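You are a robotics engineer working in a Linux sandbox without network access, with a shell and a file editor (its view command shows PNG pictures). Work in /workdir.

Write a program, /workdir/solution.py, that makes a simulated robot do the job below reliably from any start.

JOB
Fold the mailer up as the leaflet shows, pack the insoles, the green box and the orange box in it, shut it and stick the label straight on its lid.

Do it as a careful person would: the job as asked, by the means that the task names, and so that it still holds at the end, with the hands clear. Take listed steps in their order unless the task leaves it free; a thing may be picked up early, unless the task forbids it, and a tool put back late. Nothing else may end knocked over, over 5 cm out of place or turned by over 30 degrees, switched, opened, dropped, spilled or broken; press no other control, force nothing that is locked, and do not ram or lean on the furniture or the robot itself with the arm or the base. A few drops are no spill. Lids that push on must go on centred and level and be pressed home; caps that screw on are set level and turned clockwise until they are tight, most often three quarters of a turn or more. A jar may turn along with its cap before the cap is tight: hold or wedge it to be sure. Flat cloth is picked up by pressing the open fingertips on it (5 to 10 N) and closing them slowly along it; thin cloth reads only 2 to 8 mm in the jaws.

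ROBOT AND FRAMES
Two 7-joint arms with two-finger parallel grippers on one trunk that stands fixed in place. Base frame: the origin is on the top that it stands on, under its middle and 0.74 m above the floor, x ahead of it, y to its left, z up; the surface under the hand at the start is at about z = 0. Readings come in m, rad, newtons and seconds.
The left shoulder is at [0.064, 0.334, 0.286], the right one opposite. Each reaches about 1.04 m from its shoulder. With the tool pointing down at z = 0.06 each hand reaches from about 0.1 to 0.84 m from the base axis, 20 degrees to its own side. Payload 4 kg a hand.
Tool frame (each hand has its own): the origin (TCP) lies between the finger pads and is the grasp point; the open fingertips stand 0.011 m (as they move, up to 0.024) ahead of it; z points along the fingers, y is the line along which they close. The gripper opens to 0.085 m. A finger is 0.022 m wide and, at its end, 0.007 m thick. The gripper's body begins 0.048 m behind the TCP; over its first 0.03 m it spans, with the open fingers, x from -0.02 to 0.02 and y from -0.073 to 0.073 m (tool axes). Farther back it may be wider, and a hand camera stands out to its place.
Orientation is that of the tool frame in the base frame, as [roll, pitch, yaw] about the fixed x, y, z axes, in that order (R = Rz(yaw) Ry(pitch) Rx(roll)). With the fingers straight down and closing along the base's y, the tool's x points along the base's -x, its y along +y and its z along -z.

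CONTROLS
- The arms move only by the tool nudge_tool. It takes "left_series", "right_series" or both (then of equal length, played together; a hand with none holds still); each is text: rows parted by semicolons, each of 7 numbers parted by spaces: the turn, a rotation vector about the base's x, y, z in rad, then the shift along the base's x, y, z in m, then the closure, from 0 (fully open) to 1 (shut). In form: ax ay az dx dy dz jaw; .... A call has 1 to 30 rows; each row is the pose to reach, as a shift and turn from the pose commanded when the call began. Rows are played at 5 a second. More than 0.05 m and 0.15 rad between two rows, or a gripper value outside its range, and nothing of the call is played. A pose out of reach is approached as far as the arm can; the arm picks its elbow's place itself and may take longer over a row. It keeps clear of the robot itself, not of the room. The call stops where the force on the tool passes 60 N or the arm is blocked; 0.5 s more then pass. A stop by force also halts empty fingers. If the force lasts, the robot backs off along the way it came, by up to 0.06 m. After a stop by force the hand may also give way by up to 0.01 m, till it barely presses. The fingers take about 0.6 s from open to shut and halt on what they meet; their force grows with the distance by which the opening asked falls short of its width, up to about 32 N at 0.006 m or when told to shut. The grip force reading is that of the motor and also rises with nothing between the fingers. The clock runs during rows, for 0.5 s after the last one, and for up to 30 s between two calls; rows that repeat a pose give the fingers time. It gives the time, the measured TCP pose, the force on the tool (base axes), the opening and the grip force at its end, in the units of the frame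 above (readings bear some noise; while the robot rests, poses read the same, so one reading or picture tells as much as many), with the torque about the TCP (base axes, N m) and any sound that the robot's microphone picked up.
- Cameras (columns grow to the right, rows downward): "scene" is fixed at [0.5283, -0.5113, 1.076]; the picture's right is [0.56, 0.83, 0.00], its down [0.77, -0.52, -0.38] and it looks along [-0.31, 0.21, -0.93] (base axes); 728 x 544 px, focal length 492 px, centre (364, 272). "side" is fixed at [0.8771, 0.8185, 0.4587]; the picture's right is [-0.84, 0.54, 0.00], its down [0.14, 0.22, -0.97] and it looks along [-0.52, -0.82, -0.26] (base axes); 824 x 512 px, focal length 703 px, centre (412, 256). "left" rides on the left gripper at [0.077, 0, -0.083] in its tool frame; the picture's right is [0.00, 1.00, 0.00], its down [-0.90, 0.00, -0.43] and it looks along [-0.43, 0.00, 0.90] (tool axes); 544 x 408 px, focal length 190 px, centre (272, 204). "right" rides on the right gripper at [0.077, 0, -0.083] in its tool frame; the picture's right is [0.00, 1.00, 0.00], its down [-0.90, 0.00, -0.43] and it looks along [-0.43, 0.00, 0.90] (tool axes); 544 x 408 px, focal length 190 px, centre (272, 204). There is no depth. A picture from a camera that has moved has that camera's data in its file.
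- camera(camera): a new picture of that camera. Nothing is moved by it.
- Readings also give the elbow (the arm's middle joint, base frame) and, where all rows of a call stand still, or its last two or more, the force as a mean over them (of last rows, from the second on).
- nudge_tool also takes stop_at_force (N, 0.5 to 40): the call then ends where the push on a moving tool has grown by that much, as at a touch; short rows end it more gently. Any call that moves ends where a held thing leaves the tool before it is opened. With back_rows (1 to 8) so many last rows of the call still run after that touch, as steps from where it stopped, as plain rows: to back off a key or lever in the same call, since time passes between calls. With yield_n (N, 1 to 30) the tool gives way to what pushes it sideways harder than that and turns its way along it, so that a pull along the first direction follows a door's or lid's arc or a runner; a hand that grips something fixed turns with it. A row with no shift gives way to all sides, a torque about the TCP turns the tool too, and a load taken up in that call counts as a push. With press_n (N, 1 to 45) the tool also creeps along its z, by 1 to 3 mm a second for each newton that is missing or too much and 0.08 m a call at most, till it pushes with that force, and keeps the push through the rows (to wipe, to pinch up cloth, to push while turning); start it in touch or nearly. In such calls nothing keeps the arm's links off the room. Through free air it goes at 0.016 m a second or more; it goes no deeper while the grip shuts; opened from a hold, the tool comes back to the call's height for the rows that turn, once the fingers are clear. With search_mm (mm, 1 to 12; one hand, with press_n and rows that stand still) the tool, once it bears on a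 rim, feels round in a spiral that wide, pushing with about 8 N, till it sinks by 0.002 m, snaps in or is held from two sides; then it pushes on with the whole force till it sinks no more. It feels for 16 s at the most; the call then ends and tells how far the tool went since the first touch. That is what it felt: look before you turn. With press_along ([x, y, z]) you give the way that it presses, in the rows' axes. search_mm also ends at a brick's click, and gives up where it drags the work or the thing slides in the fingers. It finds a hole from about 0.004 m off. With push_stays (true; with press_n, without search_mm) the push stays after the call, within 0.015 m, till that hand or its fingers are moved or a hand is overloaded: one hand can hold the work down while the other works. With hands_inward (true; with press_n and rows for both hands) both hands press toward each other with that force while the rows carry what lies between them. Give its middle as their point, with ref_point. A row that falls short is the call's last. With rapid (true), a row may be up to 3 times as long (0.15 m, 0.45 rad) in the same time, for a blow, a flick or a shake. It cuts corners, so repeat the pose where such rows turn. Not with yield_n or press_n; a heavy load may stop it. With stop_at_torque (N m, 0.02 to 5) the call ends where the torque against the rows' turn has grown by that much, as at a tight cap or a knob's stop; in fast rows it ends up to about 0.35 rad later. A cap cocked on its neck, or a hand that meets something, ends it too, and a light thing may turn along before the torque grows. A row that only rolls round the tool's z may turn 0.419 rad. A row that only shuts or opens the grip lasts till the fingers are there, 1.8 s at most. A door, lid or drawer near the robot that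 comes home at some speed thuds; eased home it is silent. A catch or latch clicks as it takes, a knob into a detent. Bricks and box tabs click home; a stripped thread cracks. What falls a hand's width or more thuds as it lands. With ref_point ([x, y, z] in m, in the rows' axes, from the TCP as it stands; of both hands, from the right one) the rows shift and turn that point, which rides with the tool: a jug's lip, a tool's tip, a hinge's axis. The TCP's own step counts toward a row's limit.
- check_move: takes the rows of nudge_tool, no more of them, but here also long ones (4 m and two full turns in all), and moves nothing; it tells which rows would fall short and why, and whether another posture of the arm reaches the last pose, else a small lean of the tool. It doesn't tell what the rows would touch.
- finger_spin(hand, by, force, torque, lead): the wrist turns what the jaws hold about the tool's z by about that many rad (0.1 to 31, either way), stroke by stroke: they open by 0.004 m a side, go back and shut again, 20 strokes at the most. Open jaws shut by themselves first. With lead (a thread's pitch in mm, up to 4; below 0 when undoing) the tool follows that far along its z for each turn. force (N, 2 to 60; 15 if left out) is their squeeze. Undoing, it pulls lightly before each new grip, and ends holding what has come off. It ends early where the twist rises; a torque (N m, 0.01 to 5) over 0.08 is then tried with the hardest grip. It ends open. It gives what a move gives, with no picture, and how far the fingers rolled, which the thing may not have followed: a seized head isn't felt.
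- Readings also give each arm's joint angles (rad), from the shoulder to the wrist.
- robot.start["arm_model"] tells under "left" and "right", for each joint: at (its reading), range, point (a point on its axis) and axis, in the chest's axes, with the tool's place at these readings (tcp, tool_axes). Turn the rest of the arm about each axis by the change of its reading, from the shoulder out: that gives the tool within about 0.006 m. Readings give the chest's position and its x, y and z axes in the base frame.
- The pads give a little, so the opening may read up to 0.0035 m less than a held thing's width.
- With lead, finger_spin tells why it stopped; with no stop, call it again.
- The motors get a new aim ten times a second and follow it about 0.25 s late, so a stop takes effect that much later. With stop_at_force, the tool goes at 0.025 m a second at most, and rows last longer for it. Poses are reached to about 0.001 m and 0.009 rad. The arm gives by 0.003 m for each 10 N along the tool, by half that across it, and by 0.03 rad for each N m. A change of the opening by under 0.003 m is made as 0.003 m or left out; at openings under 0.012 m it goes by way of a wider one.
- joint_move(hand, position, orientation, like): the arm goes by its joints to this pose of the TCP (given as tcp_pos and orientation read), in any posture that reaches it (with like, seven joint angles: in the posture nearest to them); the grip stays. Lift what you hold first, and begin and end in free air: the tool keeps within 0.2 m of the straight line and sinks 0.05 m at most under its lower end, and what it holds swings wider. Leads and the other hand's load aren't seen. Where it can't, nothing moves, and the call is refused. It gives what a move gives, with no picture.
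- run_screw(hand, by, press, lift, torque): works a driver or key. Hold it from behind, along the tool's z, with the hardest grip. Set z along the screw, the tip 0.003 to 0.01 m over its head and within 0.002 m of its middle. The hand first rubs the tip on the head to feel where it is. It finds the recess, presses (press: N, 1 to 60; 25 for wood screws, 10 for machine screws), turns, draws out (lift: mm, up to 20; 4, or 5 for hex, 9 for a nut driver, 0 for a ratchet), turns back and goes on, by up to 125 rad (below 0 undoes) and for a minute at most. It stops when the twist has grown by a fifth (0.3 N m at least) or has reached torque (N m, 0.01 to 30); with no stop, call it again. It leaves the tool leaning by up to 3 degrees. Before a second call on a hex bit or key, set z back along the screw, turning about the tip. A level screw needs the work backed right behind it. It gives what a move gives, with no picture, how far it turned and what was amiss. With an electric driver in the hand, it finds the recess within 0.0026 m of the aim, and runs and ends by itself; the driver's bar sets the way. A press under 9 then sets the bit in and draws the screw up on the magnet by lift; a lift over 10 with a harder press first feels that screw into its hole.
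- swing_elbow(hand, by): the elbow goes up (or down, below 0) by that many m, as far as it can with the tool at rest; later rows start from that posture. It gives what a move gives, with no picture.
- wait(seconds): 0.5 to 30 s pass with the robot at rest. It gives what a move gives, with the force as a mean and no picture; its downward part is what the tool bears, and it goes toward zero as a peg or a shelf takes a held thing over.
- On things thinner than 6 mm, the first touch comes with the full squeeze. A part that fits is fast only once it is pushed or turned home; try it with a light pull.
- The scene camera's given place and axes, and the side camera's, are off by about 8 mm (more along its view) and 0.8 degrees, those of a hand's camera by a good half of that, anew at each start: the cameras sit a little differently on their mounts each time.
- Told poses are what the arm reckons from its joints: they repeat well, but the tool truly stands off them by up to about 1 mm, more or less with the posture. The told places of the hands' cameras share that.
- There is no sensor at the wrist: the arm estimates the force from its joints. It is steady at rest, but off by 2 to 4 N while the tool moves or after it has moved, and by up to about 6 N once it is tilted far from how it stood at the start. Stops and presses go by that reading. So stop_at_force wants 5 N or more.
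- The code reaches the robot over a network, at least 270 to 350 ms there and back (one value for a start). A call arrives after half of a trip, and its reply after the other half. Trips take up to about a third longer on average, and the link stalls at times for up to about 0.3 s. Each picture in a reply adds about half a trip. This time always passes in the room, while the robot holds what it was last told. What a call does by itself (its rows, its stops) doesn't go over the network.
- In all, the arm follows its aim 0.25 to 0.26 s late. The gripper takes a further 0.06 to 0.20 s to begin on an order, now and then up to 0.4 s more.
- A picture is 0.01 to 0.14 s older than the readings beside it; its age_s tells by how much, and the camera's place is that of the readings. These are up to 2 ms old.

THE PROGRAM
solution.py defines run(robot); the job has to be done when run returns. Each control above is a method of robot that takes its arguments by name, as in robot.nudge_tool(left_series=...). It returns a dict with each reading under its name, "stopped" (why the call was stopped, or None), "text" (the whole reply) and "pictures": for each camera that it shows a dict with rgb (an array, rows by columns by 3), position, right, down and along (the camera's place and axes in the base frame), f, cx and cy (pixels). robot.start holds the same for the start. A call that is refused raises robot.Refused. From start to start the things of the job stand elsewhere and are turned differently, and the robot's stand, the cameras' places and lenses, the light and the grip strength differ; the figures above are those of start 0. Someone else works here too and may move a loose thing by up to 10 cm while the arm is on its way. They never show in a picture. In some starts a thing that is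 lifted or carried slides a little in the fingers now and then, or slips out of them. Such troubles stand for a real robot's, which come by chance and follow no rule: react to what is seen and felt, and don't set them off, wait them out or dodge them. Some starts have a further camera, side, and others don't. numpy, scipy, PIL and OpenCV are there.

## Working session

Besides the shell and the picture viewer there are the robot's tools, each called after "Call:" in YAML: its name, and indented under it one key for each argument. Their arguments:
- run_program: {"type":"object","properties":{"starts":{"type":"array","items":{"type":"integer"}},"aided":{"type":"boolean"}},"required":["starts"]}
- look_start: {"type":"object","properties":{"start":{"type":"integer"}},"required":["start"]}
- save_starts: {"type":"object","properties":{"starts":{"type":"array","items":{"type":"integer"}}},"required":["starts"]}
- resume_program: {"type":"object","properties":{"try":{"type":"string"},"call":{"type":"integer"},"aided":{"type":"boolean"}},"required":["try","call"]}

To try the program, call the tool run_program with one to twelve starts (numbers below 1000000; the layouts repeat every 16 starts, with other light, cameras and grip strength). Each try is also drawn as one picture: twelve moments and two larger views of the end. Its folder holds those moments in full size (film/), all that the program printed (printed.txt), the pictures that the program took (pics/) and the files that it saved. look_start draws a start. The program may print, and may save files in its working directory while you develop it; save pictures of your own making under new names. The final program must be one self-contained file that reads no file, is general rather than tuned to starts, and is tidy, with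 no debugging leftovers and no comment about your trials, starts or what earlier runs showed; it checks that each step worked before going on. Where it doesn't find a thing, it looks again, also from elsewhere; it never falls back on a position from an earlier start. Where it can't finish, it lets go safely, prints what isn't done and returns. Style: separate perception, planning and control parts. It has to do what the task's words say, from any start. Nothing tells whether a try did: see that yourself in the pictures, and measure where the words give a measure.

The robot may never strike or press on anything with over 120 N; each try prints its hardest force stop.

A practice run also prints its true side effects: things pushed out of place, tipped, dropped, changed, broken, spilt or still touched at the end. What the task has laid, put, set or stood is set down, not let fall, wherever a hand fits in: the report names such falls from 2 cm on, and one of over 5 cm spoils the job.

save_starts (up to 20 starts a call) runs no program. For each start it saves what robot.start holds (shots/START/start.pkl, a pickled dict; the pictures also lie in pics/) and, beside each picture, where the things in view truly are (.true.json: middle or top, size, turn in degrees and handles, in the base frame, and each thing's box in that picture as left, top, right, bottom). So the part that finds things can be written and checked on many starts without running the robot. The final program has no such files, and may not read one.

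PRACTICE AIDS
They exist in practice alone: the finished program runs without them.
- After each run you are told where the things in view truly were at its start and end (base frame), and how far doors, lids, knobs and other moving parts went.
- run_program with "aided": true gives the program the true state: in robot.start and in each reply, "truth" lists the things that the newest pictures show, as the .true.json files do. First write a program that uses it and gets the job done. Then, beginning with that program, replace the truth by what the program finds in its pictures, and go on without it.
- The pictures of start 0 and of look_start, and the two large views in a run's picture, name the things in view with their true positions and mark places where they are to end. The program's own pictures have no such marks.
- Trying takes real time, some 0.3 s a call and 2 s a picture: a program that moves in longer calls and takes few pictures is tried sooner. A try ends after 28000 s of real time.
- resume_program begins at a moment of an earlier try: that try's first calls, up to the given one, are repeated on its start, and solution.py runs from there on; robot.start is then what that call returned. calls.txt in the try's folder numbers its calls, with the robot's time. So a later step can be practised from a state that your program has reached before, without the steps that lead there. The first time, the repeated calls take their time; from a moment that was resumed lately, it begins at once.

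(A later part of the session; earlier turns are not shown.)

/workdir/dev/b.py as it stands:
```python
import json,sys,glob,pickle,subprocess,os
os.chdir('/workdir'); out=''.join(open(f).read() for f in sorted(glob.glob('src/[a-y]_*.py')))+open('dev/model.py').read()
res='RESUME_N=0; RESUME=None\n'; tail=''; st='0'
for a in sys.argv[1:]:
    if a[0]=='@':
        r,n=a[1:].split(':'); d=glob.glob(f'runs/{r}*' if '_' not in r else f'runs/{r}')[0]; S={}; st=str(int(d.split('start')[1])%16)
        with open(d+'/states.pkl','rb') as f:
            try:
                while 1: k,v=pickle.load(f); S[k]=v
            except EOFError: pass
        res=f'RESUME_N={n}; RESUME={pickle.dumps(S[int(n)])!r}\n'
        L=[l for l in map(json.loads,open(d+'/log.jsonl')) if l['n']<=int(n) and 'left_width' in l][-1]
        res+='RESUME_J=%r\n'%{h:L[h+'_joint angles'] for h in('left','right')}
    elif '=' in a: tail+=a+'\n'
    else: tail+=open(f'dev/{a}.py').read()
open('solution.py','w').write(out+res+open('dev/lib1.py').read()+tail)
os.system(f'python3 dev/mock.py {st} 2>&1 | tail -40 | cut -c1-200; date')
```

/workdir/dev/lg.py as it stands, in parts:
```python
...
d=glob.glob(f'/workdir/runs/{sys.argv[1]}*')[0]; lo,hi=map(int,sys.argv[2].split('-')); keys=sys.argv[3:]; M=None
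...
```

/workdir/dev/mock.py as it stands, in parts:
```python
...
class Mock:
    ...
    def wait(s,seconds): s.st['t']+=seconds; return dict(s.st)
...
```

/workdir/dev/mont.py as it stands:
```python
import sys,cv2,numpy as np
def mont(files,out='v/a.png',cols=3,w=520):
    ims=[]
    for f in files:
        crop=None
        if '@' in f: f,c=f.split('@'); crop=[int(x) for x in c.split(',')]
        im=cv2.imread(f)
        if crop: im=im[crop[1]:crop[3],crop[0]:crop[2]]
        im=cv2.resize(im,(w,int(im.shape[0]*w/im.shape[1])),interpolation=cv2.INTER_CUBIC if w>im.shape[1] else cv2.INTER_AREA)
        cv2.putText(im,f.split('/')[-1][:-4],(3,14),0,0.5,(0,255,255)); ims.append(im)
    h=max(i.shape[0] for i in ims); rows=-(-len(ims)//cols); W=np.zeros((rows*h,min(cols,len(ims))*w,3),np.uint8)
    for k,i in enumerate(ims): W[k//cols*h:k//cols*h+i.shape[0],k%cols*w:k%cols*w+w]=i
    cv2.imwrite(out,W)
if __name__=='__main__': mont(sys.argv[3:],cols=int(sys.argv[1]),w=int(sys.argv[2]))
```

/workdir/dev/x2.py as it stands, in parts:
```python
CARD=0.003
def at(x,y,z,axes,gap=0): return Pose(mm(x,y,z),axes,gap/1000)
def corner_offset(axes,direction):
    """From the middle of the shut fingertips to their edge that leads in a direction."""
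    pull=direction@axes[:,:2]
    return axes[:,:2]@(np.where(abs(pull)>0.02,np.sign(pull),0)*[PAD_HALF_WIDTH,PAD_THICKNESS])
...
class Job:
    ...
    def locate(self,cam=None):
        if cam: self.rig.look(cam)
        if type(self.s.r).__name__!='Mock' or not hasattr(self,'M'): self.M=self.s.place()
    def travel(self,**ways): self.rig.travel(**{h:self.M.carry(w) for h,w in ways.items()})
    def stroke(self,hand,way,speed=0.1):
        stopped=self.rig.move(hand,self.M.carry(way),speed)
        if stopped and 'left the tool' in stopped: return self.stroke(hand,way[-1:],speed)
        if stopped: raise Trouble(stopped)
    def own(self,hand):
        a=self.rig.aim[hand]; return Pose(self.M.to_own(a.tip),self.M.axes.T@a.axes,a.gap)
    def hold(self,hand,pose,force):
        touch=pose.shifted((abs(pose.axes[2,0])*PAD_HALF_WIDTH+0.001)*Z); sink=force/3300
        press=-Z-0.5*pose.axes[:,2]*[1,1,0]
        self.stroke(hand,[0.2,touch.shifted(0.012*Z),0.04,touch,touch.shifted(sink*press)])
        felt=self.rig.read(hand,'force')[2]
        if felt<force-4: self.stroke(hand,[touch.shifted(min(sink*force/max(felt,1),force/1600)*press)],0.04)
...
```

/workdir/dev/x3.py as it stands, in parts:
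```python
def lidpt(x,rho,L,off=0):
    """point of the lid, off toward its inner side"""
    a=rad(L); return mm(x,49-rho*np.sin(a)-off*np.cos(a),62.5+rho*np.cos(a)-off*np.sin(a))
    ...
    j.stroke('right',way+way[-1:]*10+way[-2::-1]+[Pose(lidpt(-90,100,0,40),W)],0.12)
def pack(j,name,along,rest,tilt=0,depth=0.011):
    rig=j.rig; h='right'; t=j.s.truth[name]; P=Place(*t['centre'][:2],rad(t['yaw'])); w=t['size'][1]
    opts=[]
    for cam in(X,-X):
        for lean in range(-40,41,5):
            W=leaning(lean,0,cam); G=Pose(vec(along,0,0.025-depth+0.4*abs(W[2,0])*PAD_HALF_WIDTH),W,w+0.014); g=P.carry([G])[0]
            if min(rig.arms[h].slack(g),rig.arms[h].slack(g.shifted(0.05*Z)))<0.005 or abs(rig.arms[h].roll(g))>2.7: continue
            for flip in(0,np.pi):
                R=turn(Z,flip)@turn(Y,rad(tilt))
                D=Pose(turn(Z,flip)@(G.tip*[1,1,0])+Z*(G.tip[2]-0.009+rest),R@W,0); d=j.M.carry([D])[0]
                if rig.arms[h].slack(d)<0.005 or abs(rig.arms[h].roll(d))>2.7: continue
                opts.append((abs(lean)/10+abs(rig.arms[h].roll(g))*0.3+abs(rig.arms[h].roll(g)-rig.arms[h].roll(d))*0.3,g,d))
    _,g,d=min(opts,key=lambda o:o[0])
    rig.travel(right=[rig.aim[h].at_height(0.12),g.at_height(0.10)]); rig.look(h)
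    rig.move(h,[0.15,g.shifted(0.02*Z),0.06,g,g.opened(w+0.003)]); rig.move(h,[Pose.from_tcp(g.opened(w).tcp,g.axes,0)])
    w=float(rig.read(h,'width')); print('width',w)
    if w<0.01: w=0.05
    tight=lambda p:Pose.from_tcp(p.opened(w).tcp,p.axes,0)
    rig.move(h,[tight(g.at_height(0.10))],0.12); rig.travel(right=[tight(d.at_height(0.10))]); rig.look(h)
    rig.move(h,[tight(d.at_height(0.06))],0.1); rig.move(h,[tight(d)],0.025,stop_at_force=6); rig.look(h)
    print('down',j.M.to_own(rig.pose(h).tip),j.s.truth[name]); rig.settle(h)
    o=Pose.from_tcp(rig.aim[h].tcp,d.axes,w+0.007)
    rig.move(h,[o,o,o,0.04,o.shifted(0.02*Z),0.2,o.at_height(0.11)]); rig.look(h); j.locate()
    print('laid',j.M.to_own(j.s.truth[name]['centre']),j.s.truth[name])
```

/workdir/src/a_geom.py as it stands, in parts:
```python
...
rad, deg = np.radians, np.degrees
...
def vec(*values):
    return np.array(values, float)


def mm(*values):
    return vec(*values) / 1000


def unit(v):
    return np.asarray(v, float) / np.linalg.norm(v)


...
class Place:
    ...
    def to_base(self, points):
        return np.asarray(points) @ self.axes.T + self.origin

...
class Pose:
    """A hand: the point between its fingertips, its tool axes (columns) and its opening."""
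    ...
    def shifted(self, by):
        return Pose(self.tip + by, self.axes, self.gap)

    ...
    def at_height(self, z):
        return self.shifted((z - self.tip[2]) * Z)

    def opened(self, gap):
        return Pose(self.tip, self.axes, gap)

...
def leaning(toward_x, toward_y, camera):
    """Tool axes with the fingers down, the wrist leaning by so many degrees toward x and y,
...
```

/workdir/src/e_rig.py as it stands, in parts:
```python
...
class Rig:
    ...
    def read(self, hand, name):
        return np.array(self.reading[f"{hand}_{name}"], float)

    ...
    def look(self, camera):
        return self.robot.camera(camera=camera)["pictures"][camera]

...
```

View /workdir/v/a.png

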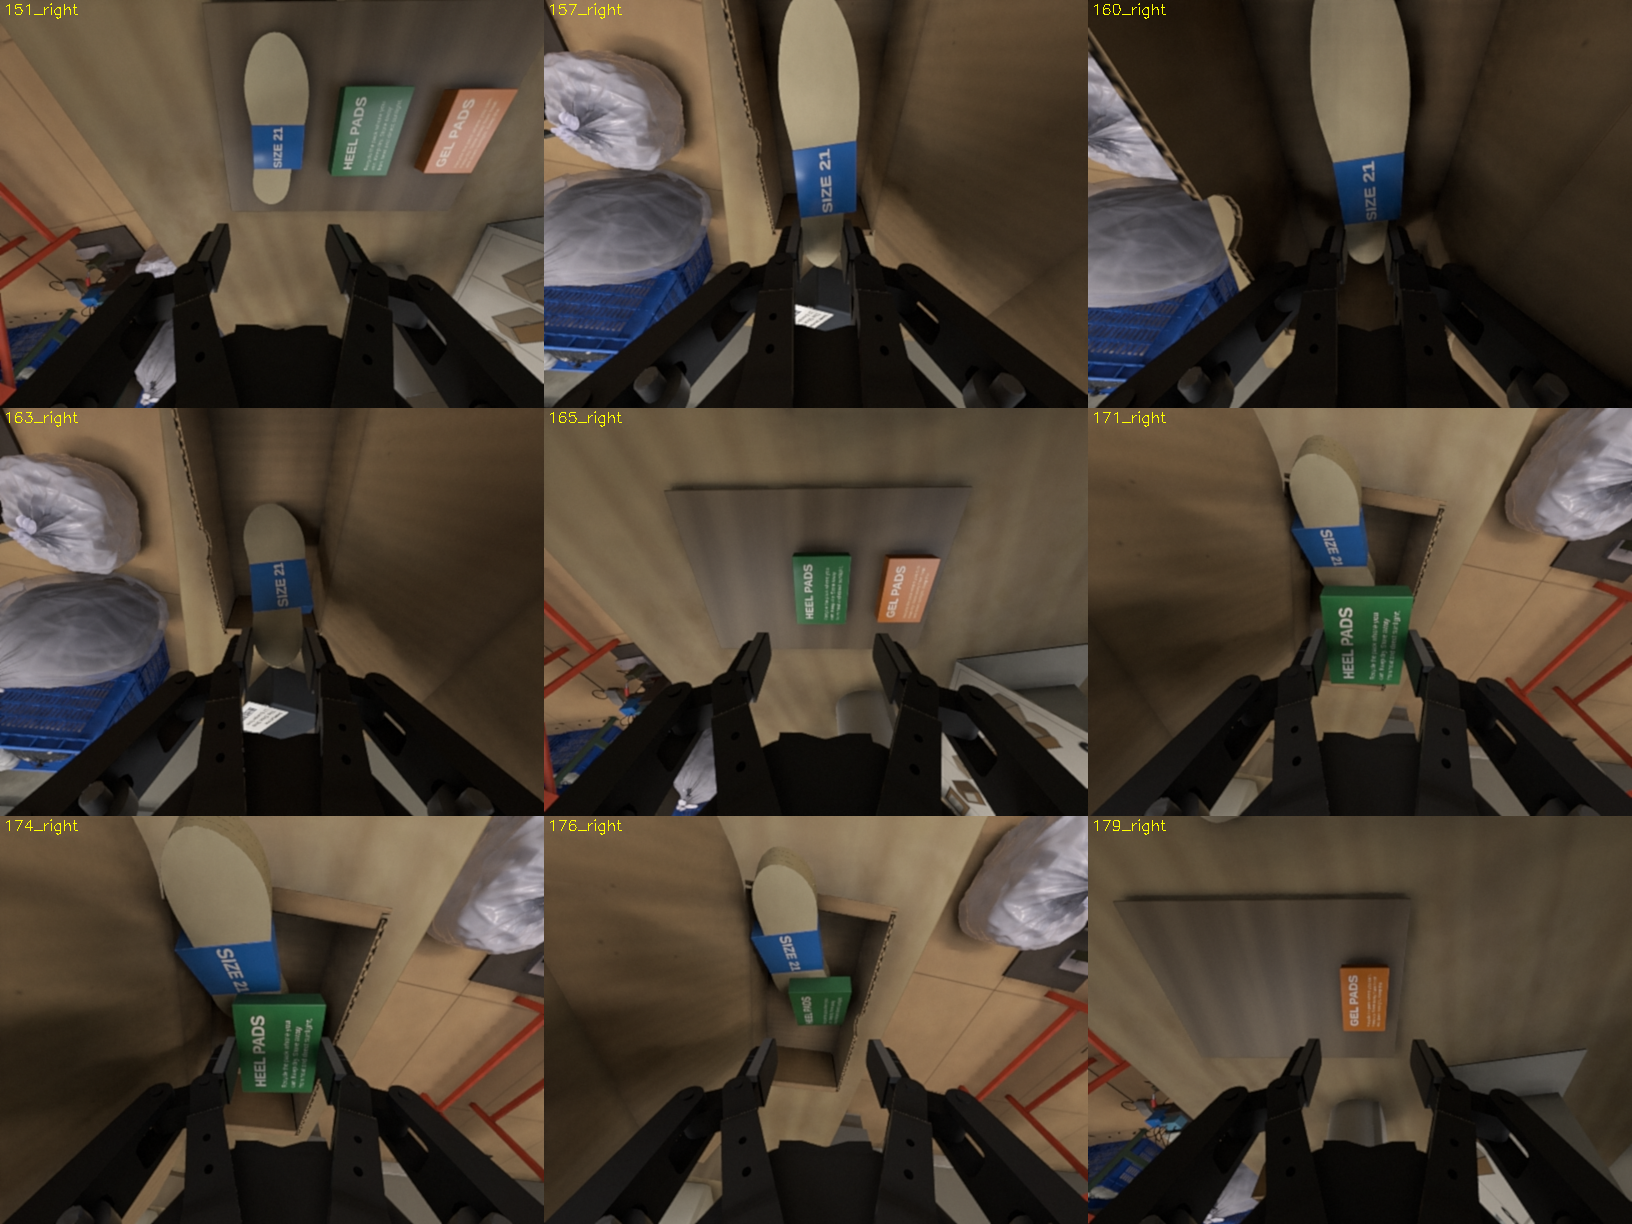

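```bash
cd /workdir && python3 - <<'E'
s=open('dev/x3.py').read()
s=s.replace("def pack(j,name,along,rest,tilt=0,depth=0.011):","def pack(j,name,along,free,tilt=0,depth=0.011):")
s=s.replace("Z*(G.tip[2]-0.009+rest)","Z*{'insoles':0.026,'green box':0.040,'orange box':0.040}[name]")
s=s.replace("rig.travel(right=[tight(d.at_height(0.10))]); rig.look(h)","rig.travel(right=[tight(d.at_height(0.10).shifted(j.M.axes@mm(-120,-80,0))),tight(d.at_height(0.10))])")
s=s.replace("rig.travel(right=[rig.aim[h].at_height(0.12),g.at_height(0.10)]); rig.look(h)","rig.travel(right=[Pose(j.M.to_base(mm(-150,-80,120)),rig.aim[h].axes,w),g.at_height(0.10)])")
s=s.replace("d.axes,w+0.007)","d.axes,free)").replace("stop_at_force=6); rig.look(h)","stop_at_force=6)").replace("0.04,o.shifted(0.02*Z),0.2,o.at_height(0.11)","0.04,o.shifted(0.02*Z).opened(free+0.008),0.2,o.at_height(0.11).opened(free+0.008)")
s=s.replace(",j.s.truth[name]); rig.settle","); rig.settle").replace("j.s.truth[name]['centre']),j.s.truth[name])","j.s.truth[name]['centre']),j.s.truth[name]['yaw'],j.s.truth[name]['tilt'])")
s+='''
def pointing(z,camera):
    z=unit(z); x=unit(camera-z*(camera@z)); return np.column_stack([x,np.cross(z,x),z])
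def up_dir(a): return vec(0,-np.sin(rad(a)),np.cos(rad(a)))
def steady(j,s):
    h='left' if s>0 else 'right'; H=at(s*93,-22,63.5,leaning(s*12,-28,-Y))
    j.travel(**{h:[H.shifted(mm(s*40,-30,50)),H.shifted(0.025*Z)]}); j.hold(h,H,20)
def tuck(j):
    def kp(L,K,gap=0,x=-55): return Pose(lidpt(x,95,L)+0.041*up_dir(L+K),pointing(X,up_dir(L+K)),gap/1000)
    j.travel(right=[kp(-22,21,70,-170).shifted(mm(0,-120,0)),kp(-22,21,70,-150)]); j.locate('side')
    j.stroke('right',[kp(-22,21,70),kp(-22,21,0),kp(-22,21,0)],0.15)
    j.stroke('right',[kp(-20,30),kp(-12,50),kp(-5,70),kp(0,90),kp(0,110),kp(0,125),kp(0,138)]); j.rig.look('side'); j.rig.wait(4)
    j.stroke('right',[kp(0,120),kp(0,100),kp(0,82)]); j.stroke('right',[kp(0,82,30)]*3+[0.2,kp(0,82,30,-165)])
def wing(j,s,L=0):
    h='left' if s>0 else 'right'; W=pointing(vec(-s,0.45,-0.25),-Y)
    def on(a,L=L,r=0.040):
        inn=up_dir(L+90); along=s*X*np.cos(rad(a))+inn*np.sin(rad(a)); ahead=inn*np.cos(rad(a))-s*X*np.sin(rad(a))
        return Pose(lidpt(s*82,52,L)+r*along-ahead*(CARD/2+corner_offset(W,ahead)@ahead),W)
    j.travel(**{h:[Pose(lidpt(s*175,52,L,30),W),Pose(lidpt(s*160,52,L,-35),W)]})
    j.stroke(h,[Pose(lidpt(s*120,52,L,-35),W),on(0),on(30,L+5),on(60,L+5),on(90)])
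    j.stroke(h,[on(120),on(145,L-4),on(160,L-6),on(172,L-8)]); j.rig.look('side'); j.rig.wait(3)
    j.stroke(h,[on(150),on(120),on(90),Pose(lidpt(s*160,52,L,60),W)],0.15)
def straddle(L,K,a=30,rho=None,x=15,extra=0):
    rho=rho or 95-a
    p1=lidpt(x,rho,L,-1.5); p2=lidpt(x,95,L)+a/1000*up_dir(L+K)-0.0015*up_dir(L+K+90)
    y=unit(p1-p2); p2=p2-y*extra/1000
    return Pose((p1+p2)/2,pointing(np.cross(y,X),X),np.linalg.norm(p1-p2))
def shut(j):
    h='left'; A=straddle(35,75,42,65)
    j.travel(left=[at(170,20,220,A.axes,85),at(15,50,215,A.axes,85)]); j.locate('side')
    j.stroke(h,[at(15,50,175,A.axes,85),at(15,30,140,A.axes,85),at(15,10,132,A.axes,85),straddle(35,75,42,65,extra=20)])
    for w in([(35,75,42,65),(38,90,40,65)],[(42,103,36,65),(45,114,32,65)],[(52,114,30),(58,114,30)],[(63,113,30),(68,110,28)]):
        j.stroke(h,[straddle(*b) for b in w],0.04)
    j.rig.look('side'); j.rig.look('right')
    B=straddle(68,110,28,extra=25)
    j.stroke(h,[B]*3)
    def top(L,gap=0.05):
        return Pose(lidpt(15,72,L,-1.5)-Y*gap/2,pointing(-Z,X),gap)
    for L in(76,84,90,93): j.stroke(h,[top(L)],0.04)
    j.stroke(h,[top(90).shifted(0.06*Z)]); j.rig.wait(2); j.rig.look('side'); j.rig.look('left')
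'''
open('dev/x3.py','w').write(s)
E
python3 dev/b.py x2 x3 @045:107 'DO="j.unclamp(-1,Place(0.255,-0.17,rad(90))); j.travel(left=[at(230,-70,150,leaning(15,-10,-Y))]); pack(j,\"insoles\",-0.048,0.043,9); pack(j,\"green box\",0,0.059); pack(j,\"orange box\",0,0.052); j.travel(right=[at(-200,-80,150,leaning(-30,-10,-Y))]); steady(j,1); tuck(j); wing(j,-1); j.unhold(\"left\"); steady(j,-1); wing(j,1); shut(j)"'
```

```text
JOINT right ['tuck:594'] j 7 -0.25 j6 1.3
JOINT right ['tuck:595'] j 7 -0.36 j6 1.23
JOINT right ['tuck:596'] j 7 -0.27 j6 1.28
mock ok, t 160
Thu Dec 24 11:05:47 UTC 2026
```

```bash
cd /workdir && JV=right python3 dev/mock.py 0 2>&1 | tail -16; JV=left python3 dev/mock.py 0 2>&1 | tail -24
```

```text
JOINT right ['tuck:594'] j 7 -0.25 j6 1.3
['tuck:594'] [-1.13  1.03  0.14  2.2  -0.36  1.54  3.3 ]
JOINT right ['tuck:595'] j 7 -0.36 j6 1.23
['tuck:595'] [-1.07  1.08  0.08  2.45 -0.49  1.26  3.4 ]
JOINT right ['tuck:596'] j 7 -0.27 j6 1.28
['tuck:596'] [-0.42  1.38  0.62  2.28 -0.8   1.76  1.46]
['tuck:597'] [-0.58  1.17  0.39  2.3  -0.77  1.62  2.17]
['tuck:597'] [-0.73  1.16  0.47  2.02 -0.6   1.83  2.06]
['wing:603'] [-0.48  1.12  0.57  2.05 -0.45  1.6   1.92]
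['wing:604'] [-0.28  1.09  0.47  2.03 -0.67  1.66  1.76]
['wing:605'] [-0.23  1.08  0.45  2.19 -0.73  1.54  1.82]
['wing:606'] [-0.38  1.12  0.51  1.83 -0.59  1.79  1.72]
['steady:591'] [ 0.64  0.68  0.91  2.11 -0.6   1.24  0.73]
['hold:442'] [ 0.61  0.74  0.88  2.12 -0.65  1.19  0.78]
['hold:444'] [ 0.6   0.76  0.87  2.12 -0.66  1.18  0.79]
mock ok, t 160
['steady:591'] [ 0.79  0.73  0.06  1.61 -0.57  1.11 -0.35]
['hold:442'] [ 0.78  0.78  0.05  1.63 -0.58  1.07 -0.31]
['hold:444'] [ 0.77  0.79  0.05  1.63 -0.58  1.06 -0.3 ]
JOINT right ['tuck:594'] j 7 -0.25 j6 1.3
JOINT right ['tuck:595'] j 7 -0.36 j6 1.23
JOINT right ['tuck:596'] j 7 -0.27 j6 1.28
['unhold:479'] [ 0.79  0.75  0.06  1.62 -0.57  1.09 -0.34]
['wing:603'] [-0.17  1.18 -0.43  2.45 -1.41  0.84  1.83]
['wing:604'] [-0.04  1.13 -0.51  2.17 -1.37  0.88  1.48]
['wing:605'] [ 0.07  1.16 -0.58  2.2  -1.58  0.81  1.61]
['wing:606'] [-0.18  1.1  -0.4   2.16 -1.15  0.99  1.4 ]
['shut:614'] [ 0.92  0.65 -0.82  1.45 -2.47 -1.3  -0.27]
['shut:615'] [ 0.82  0.78 -0.75  1.52 -2.36 -1.11 -0.23]
['shut:617'] [ 0.71  0.85 -0.84  1.43 -2.5  -1.15 -0.07]
['shut:617'] [ 0.59  0.98 -0.93  1.3  -2.63 -1.25  0.1 ]
['shut:617'] [ 0.54  1.11 -0.97  1.17 -2.7  -1.35  0.23]
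['shut:617'] [ 0.52  1.21 -1.    1.05 -2.75 -1.45  0.31]
['shut:620'] [ 0.52  1.24 -0.99  1.02 -2.75 -1.46  0.33]
['shut:623'] [ 0.69  0.9  -0.8   1.43 -2.45 -1.1  -0.04]
['shut:623'] [ 0.69  0.92 -0.8   1.43 -2.44 -1.09 -0.05]
['shut:623'] [ 0.69  0.93 -0.79  1.44 -2.44 -1.07 -0.05]
['shut:623'] [ 0.69  0.93 -0.79  1.44 -2.43 -1.06 -0.06]
['shut:624'] [ 0.68  0.85 -0.84  1.37 -2.5  -1.2  -0.01]
mock ok, t 160
```

```bash
cd /workdir && sed -i 's/pointing(X,up_dir(L+K)),gap/pointing(X,-up_dir(L+K)),gap/' dev/x3.py && python3 dev/b.py x2 x3 @045:107 'DO="j.unclamp(-1,Place(0.255,-0.17,rad(90))); j.travel(left=[at(230,-70,150,leaning(15,-10,-Y))]); pack(j,\"insoles\",-0.048,0.043,9); pack(j,\"green box\",0,0.059); pack(j,\"orange box\",0,0.052); j.travel(right=[at(-200,-80,150,leaning(-30,-10,-Y))]); steady(j,1); tuck(j); wing(j,-1); j.unhold(\"left\"); steady(j,-1); wing(j,1); shut(j)"'
```

```text
JOINT right ['tuck:594'] j 6 -0.02 j6 1.4
JOINT right ['tuck:596'] j 6 -0.29 j6 1.6
JOINT right ['tuck:597'] j 6 -0.27 j6 2.13
JOINT right ['tuck:597'] j 6 -0.18 j6 2.12
JOINT right ['wing:603'] j 6 -0.16 j6 1.44
mock ok, t 163
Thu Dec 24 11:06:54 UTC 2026
```

```bash
cd /workdir && sed -i "s/kp(-22,21,70,-150)\]); j.locate('side')/kp(-22,21,70,-150)]); j.rig.raise_elbow('right'); j.locate('side')/" dev/x3.py && python3 dev/b.py x2 x3 @045:107 'DO="j.unclamp(-1,Place(0.255,-0.17,rad(90))); j.travel(left=[at(230,-70,150,leaning(15,-10,-Y))]); pack(j,\"insoles\",-0.048,0.043,9); pack(j,\"green box\",0,0.059); pack(j,\"orange box\",0,0.052); j.travel(right=[at(-200,-80,150,leaning(-30,-10,-Y))]); steady(j,1); tuck(j); wing(j,-1); j.unhold(\"left\"); steady(j,-1); wing(j,1); shut(j)"';  JV=right python3 dev/mock.py 0 2>&1 | tail -16
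```

```text
JOINT right ['tuck:594'] j 6 -0.02 j6 1.4
mock ok, t 166
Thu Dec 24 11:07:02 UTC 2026
['pack:583'] [0.89 0.22 0.15 2.32 0.05 0.66 0.78]
[] [-0.12  0.47  0.61  2.   -0.55  1.31  1.08]
JOINT right ['tuck:594'] j 6 -0.02 j6 1.4
['tuck:594'] [-0.7   1.19  0.74  2.22 -0.42  1.76  0.68]
['tuck:595'] [-1.18  1.09 -0.06  2.44 -0.45  1.2   0.14]
['tuck:596'] [-0.51  1.33  0.5   2.27 -0.79  1.66 -1.78]
['tuck:597'] [-0.69  1.15  0.25  2.3  -0.75  1.52 -1.07]
['tuck:597'] [-0.82  1.13  0.34  2.02 -0.58  1.76 -1.19]
['wing:603'] [-1.37  1.22 -0.7   2.02  0.09  1.36  0.8 ]
['wing:604'] [-1.16  1.27 -0.79  1.99 -0.05  1.21  0.7 ]
['wing:605'] [-1.14  1.28 -0.8   2.16 -0.06  1.02  0.7 ]
['wing:606'] [-1.21  1.27 -0.77  1.79 -0.01  1.44  0.72]
['steady:591'] [-0.45  0.64 -0.66  2.07  0.12  1.01 -0.22]
['hold:442'] [-0.43  0.7  -0.63  2.08  0.15  0.94 -0.24]
['hold:444'] [-0.42  0.71 -0.62  2.08  0.16  0.92 -0.24]
mock ok, t 166
```

Call:
resume_program:
  try: "045_start0"
  call: 107
  aided: true

```text
start 0: the program ran to its end; ended at 283 s after 10 calls; force stops 0; side effects: none; picture: runs/046_start0/film.png
truly, at the start (base frame, m): mailer middle [0.221, -0.22, 0.002], turned 96.0 degrees; insoles middle [0.16, -0.588, 0.017], turned -103.0 degrees; mailer inside top [0.217, -0.221, 0.003], turned 96.0 degrees; green box middle [0.081, -0.571, 0.017], turned -103.0 degrees; orange box middle [-0.002, -0.552, 0.017], turned -103.0 degrees; label middle [0.225, 0.164, 0.075], turned 73.0 degrees; work t-shirt middle [-0.052, -0.832, 0.048], its own corners (two of the hem, then the upper outer ends) [[-0.061, -0.738, 0.008], [-0.033, -0.842, 0.006], [-0.181, -0.751, 0.016], [0.007, -0.763, 0.005]], the middle of its top edge [-0.085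, -0.942, 0.008], 12% lying open; mailer right front ear middle [0.288, -0.102, 0.002], turned to -0.0 degrees (shut 90.0, open 0.0); laundry tub middle [-0.075, -0.84, 0.043], turned -180.0 degrees; mailer right inner wall middle [0.202, -0.03, 0.002], turned to -0.0 degrees (shut 90.0, open 0.0); mailer right wall top middle [0.206, -0.063, 0.002], turned to -0.0 degrees (shut 90.0, open 0.0); mailer right outer wall middle [0.209, -0.097, 0.002], turned to -0.0 degrees (shut 90.0, open 0.0); mailer front wall middle [0.3, -0.212, 0.002], turned to 0.0 degrees (shut 90.0, open 0.0); label feeder middle [0.178, 0.179, 0.038], turned 73.0 degrees; goods board middle [0.086, -0.572, 0.005], turned -103.0 degrees; mailer right back ear middle [0.133, -0.117, 0.002], turned to 0.0 degrees (shut 90.0, open 0.0)
truly, at the end (base frame, m): mailer middle [0.254, -0.169, 0.002], turned 90.0 degrees; insoles middle [0.248, -0.537, 0.015], turned -50.0 degrees; mailer inside top [0.25, -0.169, 0.003], turned 90.0 degrees; green box middle [0.081, -0.571, 0.017], turned -103.0 degrees; orange box middle [-0.002, -0.552, 0.017], turned -103.0 degrees; label middle [0.225, 0.164, 0.075], turned 73.0 degrees; mailer right wall top middle [0.254, -0.079, 0.062], turned to 92.0 degrees (shut 90.0, open 0.0); mailer right lid wing middle [0.186, -0.065, 0.106], turned to 1.2 degrees (shut 90.0, open 0.0); mailer right front ear middle [0.282, -0.079, 0.031], turned to 89.4 degrees (shut 90.0, open 0.0); goods board middle [0.086, -0.572, 0.005], turned -103.0 degrees; mailer right outer wall middle [0.254, -0.076, 0.032], turned to 89.5 degrees (shut 90.0, open 0.0); mailer right inner wall middle [0.254, -0.083, 0.033], turned to 87.3 degrees (shut 90.0, open 0.0); mailer left lid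 wing middle [0.186, -0.274, 0.106], turned to 0.2 degrees (shut 90.0, open 0.0); label feeder middle [0.178, 0.179, 0.038], turned 73.0 degrees; mailer left wall top middle [0.254, -0.26, 0.062], turned to 91.7 degrees (shut 90.0, open 0.0); mailer left outer wall middle [0.254, -0.263, 0.032], turned to 89.5 degrees (shut 90.0, open 0.0)
truly, parts that move: mailer right front ear turns from 90 (shut) to 0 (open) degrees: -0 at the start, -0 to 89.4 on the way, 89.4 at the end; mailer right inner wall turns from 90 (shut) to 0 (open) degrees: -0 at the start, -0 to 87.3 on the way, 87.3 at the end; mailer right wall top turns from 90 (shut) to 0 (open) degrees: -0 at the start, -0 to 92.1 on the way, 92 at the end; mailer right outer wall turns from 90 (shut) to 0 (open) degrees: -0 at the start, -0 to 89.5 on the way, 89.5 at the end; mailer front wall turns from 90 (shut) to 0 (open) degrees: 0 at the start, 0 to 90.1 on the way, 90.1 at the end; mailer right back ear turns from 90 (shut) to 0 (open) degrees: 0 at the start, 0 to 0 on the way, 0 at the end; mailer left lid wing turns from 90 (shut) to 0 (open) degrees: 0.2 at the start, 0.2 to 0.2 on the way, 0.2 at the end; mailer left wall top turns from 90 (shut) to 0 (open) degrees: 91.8 at the start, 91.7 to 91.8 on the way, 91.7 at the end
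[108] unclamp t262 M(253,-116,2|102|0) F=90 B=89 L=-24 Ef+=89 O+=90 T+=92 I+=87 Ef-=89 I-=88 |l w2.9 
[109] unclamp t264 M(255,-169,2|90|0) T-=92 
[110] unclamp t266 |l w29.9 
[112] travel t270 O-=90 
width 0.0255
[115] pack t279 |r w25.5 
  STOP 117 stopped in row 8 (right hand): the held thing left the tool; the commanded pose is now the measured one
  TXT 117 heard: thud
TROUBLE a move through free air was stopped: stopped in row 8 (right hand): the held thing left the tool; the commanded pose is now the measured one
[117] end t283 M(254,-169,2|90|0) Ef+=89 O+=90 T+=92 I+=87 O-=90 T-=92 |r w0.0
```

```bash
cd /workdir && sed -i "s/{'insoles':0.026,/{'insoles':0.034,/; s/j.M.axes@mm(-120,-80,0)/j.M.axes@mm(-200,-30,0)/; s/j.M.to_base(mm(-150,-80,120))/j.M.to_base(mm(-200,-30,120))/" dev/x3.py && python3 dev/b.py x2 x3 @046:112 'DO="pack(j,\"insoles\",-0.018,0.051,14); pack(j,\"green box\",0,0.059); pack(j,\"orange box\",0,0.052); j.travel(right=[at(-200,-80,150,leaning(-30,-10,-Y))]); steady(j,1); tuck(j); wing(j,-1); j.unhold(\"left\"); steady(j,-1); wing(j,1); shut(j)"'
```

```text
JOINT right ['tuck:594'] j 6 -0.0 j6 1.39
mock ok, t 160
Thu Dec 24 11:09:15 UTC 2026
```

Call:
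resume_program:
  try: "046_start0"
  call: 112
  aided: true

```text
start 0: the program ran to its end; ended at 365 s after 35 calls; force stops 0; side effects: order box right roll is still touched; picture: runs/047_start0/film.png
truly, at the start (base frame, m): mailer middle [0.221, -0.22, 0.002], turned 96.0 degrees; insoles middle [0.16, -0.588, 0.017], turned -103.0 degrees; mailer inside top [0.217, -0.221, 0.003], turned 96.0 degrees; green box middle [0.081, -0.571, 0.017], turned -103.0 degrees; orange box middle [-0.002, -0.552, 0.017], turned -103.0 degrees; label middle [0.225, 0.164, 0.075], turned 73.0 degrees; work t-shirt middle [-0.052, -0.832, 0.048], its own corners (two of the hem, then the upper outer ends) [[-0.061, -0.738, 0.008], [-0.033, -0.842, 0.006], [-0.181, -0.751, 0.016], [0.007, -0.763, 0.005]], the middle of its top edge [-0.085, -0.942, 0.008], 12% lying open; mailer right front ear middle [0.288, -0.102, 0.002], turned to -0.0 degrees (shut 90.0, open 0.0); laundry tub middle [-0.075, -0.84, 0.043], turned -180.0 degrees; mailer right inner wall middle [0.202, -0.03, 0.002], turned to -0.0 degrees (shut 90.0, open 0.0); mailer right wall top middle [0.206, -0.063, 0.002], turned to -0.0 degrees (shut 90.0, open 0.0); mailer right outer wall middle [0.209, -0.097, 0.002], turned to -0.0 degrees (shut 90.0, open 0.0); mailer front wall middle [0.3, -0.212, 0.002], turned to 0.0 degrees (shut 90.0, open 0.0); label feeder middle [0.178, 0.179, 0.038], turned 73.0 degrees; goods board middle [0.086, -0.572, 0.005], turned -103.0 degrees; mailer right back ear middle [0.133, -0.117, 0.002], turned to 0.0 degrees (shut 90.0, open 0.0)
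truly, at the end (base frame, m): mailer middle [0.252, -0.169, 0.002], turned 91.0 degrees; insoles middle [0.25, -0.169, 0.011], turned 96.0 degrees; mailer inside top [0.248, -0.169, 0.003], turned 91.0 degrees; green box middle [0.252, -0.169, 0.027], turned 91.0 degrees; orange box middle [0.251, -0.168, 0.043], turned 91.0 degrees; label middle [0.225, 0.164, 0.075], turned 73.0 degrees; mailer right wall top middle [0.251, -0.079, 0.062], turned to 92.0 degrees (shut 90.0, open 0.0); mailer right front ear middle [0.278, -0.079, 0.03], turned to 90.1 degrees (shut 90.0, open 0.0); mailer right outer wall middle [0.251, -0.076, 0.032], turned to 90.4 degrees (shut 90.0, open 0.0); mailer right inner wall middle [0.251, -0.083, 0.033], turned to 87.3 degrees (shut 90.0, open 0.0); mailer right lid wing middle [0.182, -0.065, 0.106], turned to 1.2 degrees (shut 90.0, open 0.0); mailer left lid wing middle [0.184, -0.274, 0.106], turned to 0.2 degrees (shut 90.0, open 0.0); mailer front wall middle [0.301, -0.168, 0.032], turned to 90.1 degrees (shut 90.0, open 0.0); mailer back wall middle [0.202, -0.169, 0.032], turned to 89.4 degrees (shut 90.0, open 0.0); mailer lid middle [0.183, -0.169, 0.106], turned to -23.5 degrees (shut 90.0, open 0.0); mailer tuck flap middle [0.162, -0.17, 0.176], turned to 20.9 degrees (shut 90.0, open 0.0)
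truly, parts that move: mailer right front ear turns from 90 (shut) to 0 (open) degrees: -0 at the start, -0 to 90.1 on the way, 90.1 at the end; mailer right inner wall turns from 90 (shut) to 0 (open) degrees: -0 at the start, -0 to 87.3 on the way, 87.3 at the end; mailer right wall top turns from 90 (shut) to 0 (open) degrees: -0 at the start, -0 to 92.1 on the way, 92 at the end; mailer right outer wall turns from 90 (shut) to 0 (open) degrees: -0 at the start, -0 to 90.4 on the way, 90.4 at the end; mailer front wall turns from 90 (shut) to 0 (open) degrees: 0 at the start, 0 to 90.1 on the way, 90.1 at the end; mailer right back ear turns from 90 (shut) to 0 (open) degrees: 0 at the start, 0 to 0 on the way, 0 at the end; mailer left lid wing turns from 90 (shut) to 0 (open) degrees: 0.2 at the start, 0.2 to 0.2 on the way, 0.2 at the end; mailer left wall top turns from 90 (shut) to 0 (open) degrees: 91.8 at the start, 91.7 to 91.8 on the way, 91.7 at the end
[113] travel t274 M(254,-169,2|90|0) F=90 L=-23 K=21 Ef+=89 O+=90 T+=92 I+=87 |r w62.4 
[114] pack t277 |r w53.6 
width 0.0273
[115] pack t279 |r w27.3 
[117] travel t288 B=89 Ef-=89 O-=90 T-=92 I-=88 
down [-0.0166  0.0006  0.0346]
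[120] pack t295 |r w59.5 
laid [-0.001   0.0011  0.011 ] 95.0 0
width 0.0533
[124] pack t307 |r w53.3 
down [-0.0001  0.0003  0.0399]
[129] pack t322 M(251,-169,2|91|0) |r w66.8 
laid [ 0.001 -0.     0.027] 91.0 0
[131] travel t329 |r w58.5 
[132] pack t332 |r w49.7 
width 0.0452
[133] pack t334 |r w45.2 
down [-0.0001 -0.0001  0.0398]
[138] pack t348 |r w60.8 
laid [ 0.001 -0.     0.043] 91.0 0
[140] travel t352 Eb-=89 
[142] hold t356 |l F(1,4,11) e(-1,1,5) 
[143] hold t357 |l F(3,5,22) e(-2,2,10) 
  TXT 147 right hand out of reach, approached as far as the arm can: row 1 (row 1: the arm would meet the robot's body; short by 0.024 m and 0.0 rad)
TROUBLE out of reach
[147] end t364 M(252,-169,2|91|0) F=90 B=89 L=-24 K=21 Ef+=90 O+=90 T+=92 I+=87 |l F(2,5,21) e(-2,1,10) |r w70.5
```

```bash
cd /workdir && cat >> dev/x3.py <<'E'
def wall(j,s,goal=None):
    h='left' if s>0 else 'right'; H=at(s*89.5,-14,40,leaning(0,-35,-Y),36)
    j.travel(**{h:[H.shifted(mm(0,-30,60))]})
    j.stroke(h,[H.shifted(0.03*Z),H,H.opened(0.02),H.opened(0),H.opened(0)])
    if goal: carry(j,s,goal)
def carry(j,s,goal):
    h='left' if s>0 else 'right'; H=j.own(h); j.M=goal; j.stroke(h,[H]); j.locate('side')
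def unwall(j,s):
    h='left' if s>0 else 'right'; H=j.own(h).opened(0.036); j.stroke(h,[H,H,H,H.shifted(mm(0,-10,45))]); j.locate('side')
E
python3 dev/b.py x2 x3 @047:140 'DO="wall(j,1,Place(0.255,-0.15,rad(112))); tuck(j); wing(j,-1); carry(j,1,Place(0.255,-0.18,rad(88))); unwall(j,1); steady(j,-1); wing(j,1); shut(j)"'
```

```text
JOINT right ['tuck:594'] j 6 -0.14 j6 1.41
mock ok, t 91
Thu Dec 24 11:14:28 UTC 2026
```

Call:
resume_program:
  try: "047_start0"
  call: 140
  aided: true

```text
start 0: the program ran to its end; ended at 450 s after 45 calls; force stops 1, the hardest at 61 N; side effects: order box lid is still touched; order box flap is still touched; order box left roll is still touched; picture: runs/048_start0/film.png
truly, at the start (base frame, m): mailer middle [0.221, -0.22, 0.002], turned 96.0 degrees; insoles middle [0.16, -0.588, 0.017], turned -103.0 degrees; mailer inside top [0.217, -0.221, 0.003], turned 96.0 degrees; green box middle [0.081, -0.571, 0.017], turned -103.0 degrees; orange box middle [-0.002, -0.552, 0.017], turned -103.0 degrees; label middle [0.225, 0.164, 0.075], turned 73.0 degrees; work t-shirt middle [-0.052, -0.832, 0.048], its own corners (two of the hem, then the upper outer ends) [[-0.061, -0.738, 0.008], [-0.033, -0.842, 0.006], [-0.181, -0.751, 0.016], [0.007, -0.763, 0.005]], the middle of its top edge [-0.085, -0.942, 0.008], 12% lying open; mailer right front ear middle [0.288, -0.102, 0.002], turned to -0.0 degrees (shut 90.0, open 0.0); laundry tub middle [-0.075, -0.84, 0.043], turned -180.0 degrees; mailer right inner wall middle [0.202, -0.03, 0.002], turned to -0.0 degrees (shut 90.0, open 0.0); mailer right wall top middle [0.206, -0.063, 0.002], turned to -0.0 degrees (shut 90.0, open 0.0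); mailer right outer wall middle [0.209, -0.097, 0.002], turned to -0.0 degrees (shut 90.0, open 0.0); mailer front wall middle [0.3, -0.212, 0.002], turned to 0.0 degrees (shut 90.0, open 0.0); label feeder middle [0.178, 0.179, 0.038], turned 73.0 degrees; goods board middle [0.086, -0.572, 0.005], turned -103.0 degrees; mailer right back ear middle [0.133, -0.117, 0.002], turned to 0.0 degrees (shut 90.0, open 0.0)
truly, at the end (base frame, m): mailer middle [0.315, -0.182, 0.002], turned 55.0 degrees; insoles middle [0.317, -0.182, 0.011], turned 59.0 degrees; mailer inside top [0.311, -0.18, 0.003], turned 55.0 degrees; green box middle [0.319, -0.182, 0.027], turned 52.0 degrees; orange box middle [0.317, -0.184, 0.043], turned 54.0 degrees; label middle [0.225, 0.164, 0.075], turned 73.0 degrees; mailer tuck flap middle [0.341, -0.2, 0.098], turned to 114.4 degrees (shut 90.0, open 0.0); mailer lid middle [0.305, -0.175, 0.093], turned to 48.2 degrees (shut 90.0, open 0.0); mailer left lid wing middle [0.27, -0.251, 0.076], turned to 90.7 degrees (shut 90.0, open 0.0); mailer left wall top middle [0.263, -0.256, 0.062], turned to 91.5 degrees (shut 90.0, open 0.0); mailer left front ear middle [0.286, -0.272, 0.03], turned to 89.4 degrees (shut 90.0, open 0.0); mailer left outer wall middle [0.262, -0.259, 0.032], turned to 89.6 degrees (shut 90.0, open 0.0); mailer left inner wall middle [0.266, -0.253, 0.033], turned to 87.8 degrees (shut 90.0, open 0.0); mailer right wall top middle [0.366, -0.108, 0.063], turned to 89.9 degrees (shut 90.0, open 0.0); mailer front wall middle [0.355, -0.21, 0.032], turned to 90.2 degrees (shut 90.0, open 0.0); mailer right lid wing middle [0.365, -0.09, 0.093], turned to 1.8 degrees (shut 90.0, open 0.0)
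truly, parts that move: mailer right front ear turns from 90 (shut) to 0 (open) degrees: -0 at the start, -0 to 89.7 on the way, 89.4 at the end; mailer right inner wall turns from 90 (shut) to 0 (open) degrees: -0 at the start, -0 to 89 on the way, 89 at the end; mailer right wall top turns from 90 (shut) to 0 (open) degrees: -0 at the start, -0 to 92 on the way, 89.9 at the end; mailer right outer wall turns from 90 (shut) to 0 (open) degrees: -0 at the start, -0 to 90.3 on the way, 89.5 at the end; mailer front wall turns from 90 (shut) to 0 (open) degrees: 0 at the start, 0 to 90.2 on the way, 90.2 at the end; mailer right back ear turns from 90 (shut) to 0 (open) degrees: 0 at the start, 0 to 0 on the way, 0 at the end; mailer left wall top turns from 90 (shut) to 0 (open) degrees: 91.7 at the start, 91.4 to 91.7 on the way, 91.5 at the end; mailer left lid wing turns from 90 (shut) to 0 (open) degrees: 0.2 at the start, -22 to 157 on the way, 90.7 at the end
[141] travel t354 M(251,-169,2|90|0) F=90 B=89 L=-24 K=21 Ef+=89 O+=90 T+=92 I+=87 T-=92 
[142] wall t357 I-=88 |l w9.6 
[143] carry t359 M(256,-151,2|112|0) 
[148] tuck t368 L=-21 |r w2.9 
[149] tuck t373 M(254,-152,2|111|0) L=1 K=136 W-=-22 |r F(-0,-4,4) e(0,0,-0) 
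[152] tuck t380 M(256,-151,2|112|0) L=-1 K=83 W-=-10 |r F(-4,0,-1) e(0,0,-0) 
[153] tuck t383 L=-8 |r w29.9 
[155] wing t392 Ef-=89 O-=90 W-=86 |l F(4,1,2) e(0,1,0) 
[156] wing t393 M(254,-151,2|112|0) L=-12 K=80 W-=157 
[159] wing t400 W-=91 
[160] carry t401 M(255,-180,2|88|0) 
[162] unwall t404 L=-8 |l w36.4 
[165] hold t409 |r F(-0,1,20) e(-0,1,5) 
[167] wing t415 M(281,-177,2|74|1) L=6 T+=90 I+=89 W+=13 
[168] wing t417 M(287,-176,2|70|0) L=-1 W+=2 
[171] wing t423 M(290,-176,2|68|0) 
[174] shut t433 M(308,-181,2|58|0) L=12 K=84 Eb-=90 |l F(4,9,4) e(2,3,1) |l w80.9 |r F(-3,-5,17) e(-1,-3,4) 
[175] shut t435 M(311,-182,2|57|0) L=5 K=108 |l F(7,12,9) e(2,7,2) |l w59.3 
[176] shut t437 L=13 K=114 |l F(4,5,6) e(3,1,2) |l w56.4 
[177] shut t439 L=24 K=118 |l F(3,5,12) e(1,2,6) 
[178] shut t441 L=33 K=120 |l F(1,6,17) e(-1,3,9) |l w52.8 
[181] shut t444 L=43 K=117 |l F(2,10,16) e(0,3,8) |l w61.6 
[182] shut t446 L=47 K=126 |l F(5,14,24) e(-1,5,13) |l w54.3 
[183] shut t447 K=128 W-=92 |l F(7,19,38) e(-1,5,21) |l w55.9 
[184] shut t449 L=49 K=130 |l F(9,20,49) e(-1,5,28) |r F(-3,-9,15) e(-2,-5,4) 
  STOP 185 stopped in row 1 (left hand): the force on the tool passed its limit at 61 N (the readings are from after the stop); the commanded pose is now the measured one
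TROUBLE stopped in row 1 (left hand): the force on the tool passed its limit at 61 N (the readings are from after the stop); the commanded pose is now the measured one
[185] end t450 M(315,-182,2|55|0) F=90 L=48 K=115 T+=90 W+=2 Ef-=89 O-=90 T-=92 I-=88 W-=91 |l F(5,2,8) e(0,0,0) |l w48.1 |r F(-1,-3,4) e(0,0,0)
```

```bash
cd /workdir && ls runs/048_start0/pics/*.png; P=runs/048_start0/pics; python3 dev/mont.py 3 544 $(for f in $(ls $P/*side.png | sed -n '3p;4p;6p;7p;9p'); do echo $f@250,130,560,360; done) $(ls $P/*right.png|tail -1)
```

```text
runs/048_start0/pics/190_side.png
runs/048_start0/pics/194_side.png
runs/048_start0/pics/197_side.png
runs/048_start0/pics/205_side.png
runs/048_start0/pics/209_side.png
runs/048_start0/pics/212_side.png
runs/048_start0/pics/218_side.png
runs/048_start0/pics/223_side.png
runs/048_start0/pics/229_side.png
runs/048_start0/pics/230_right.png
```

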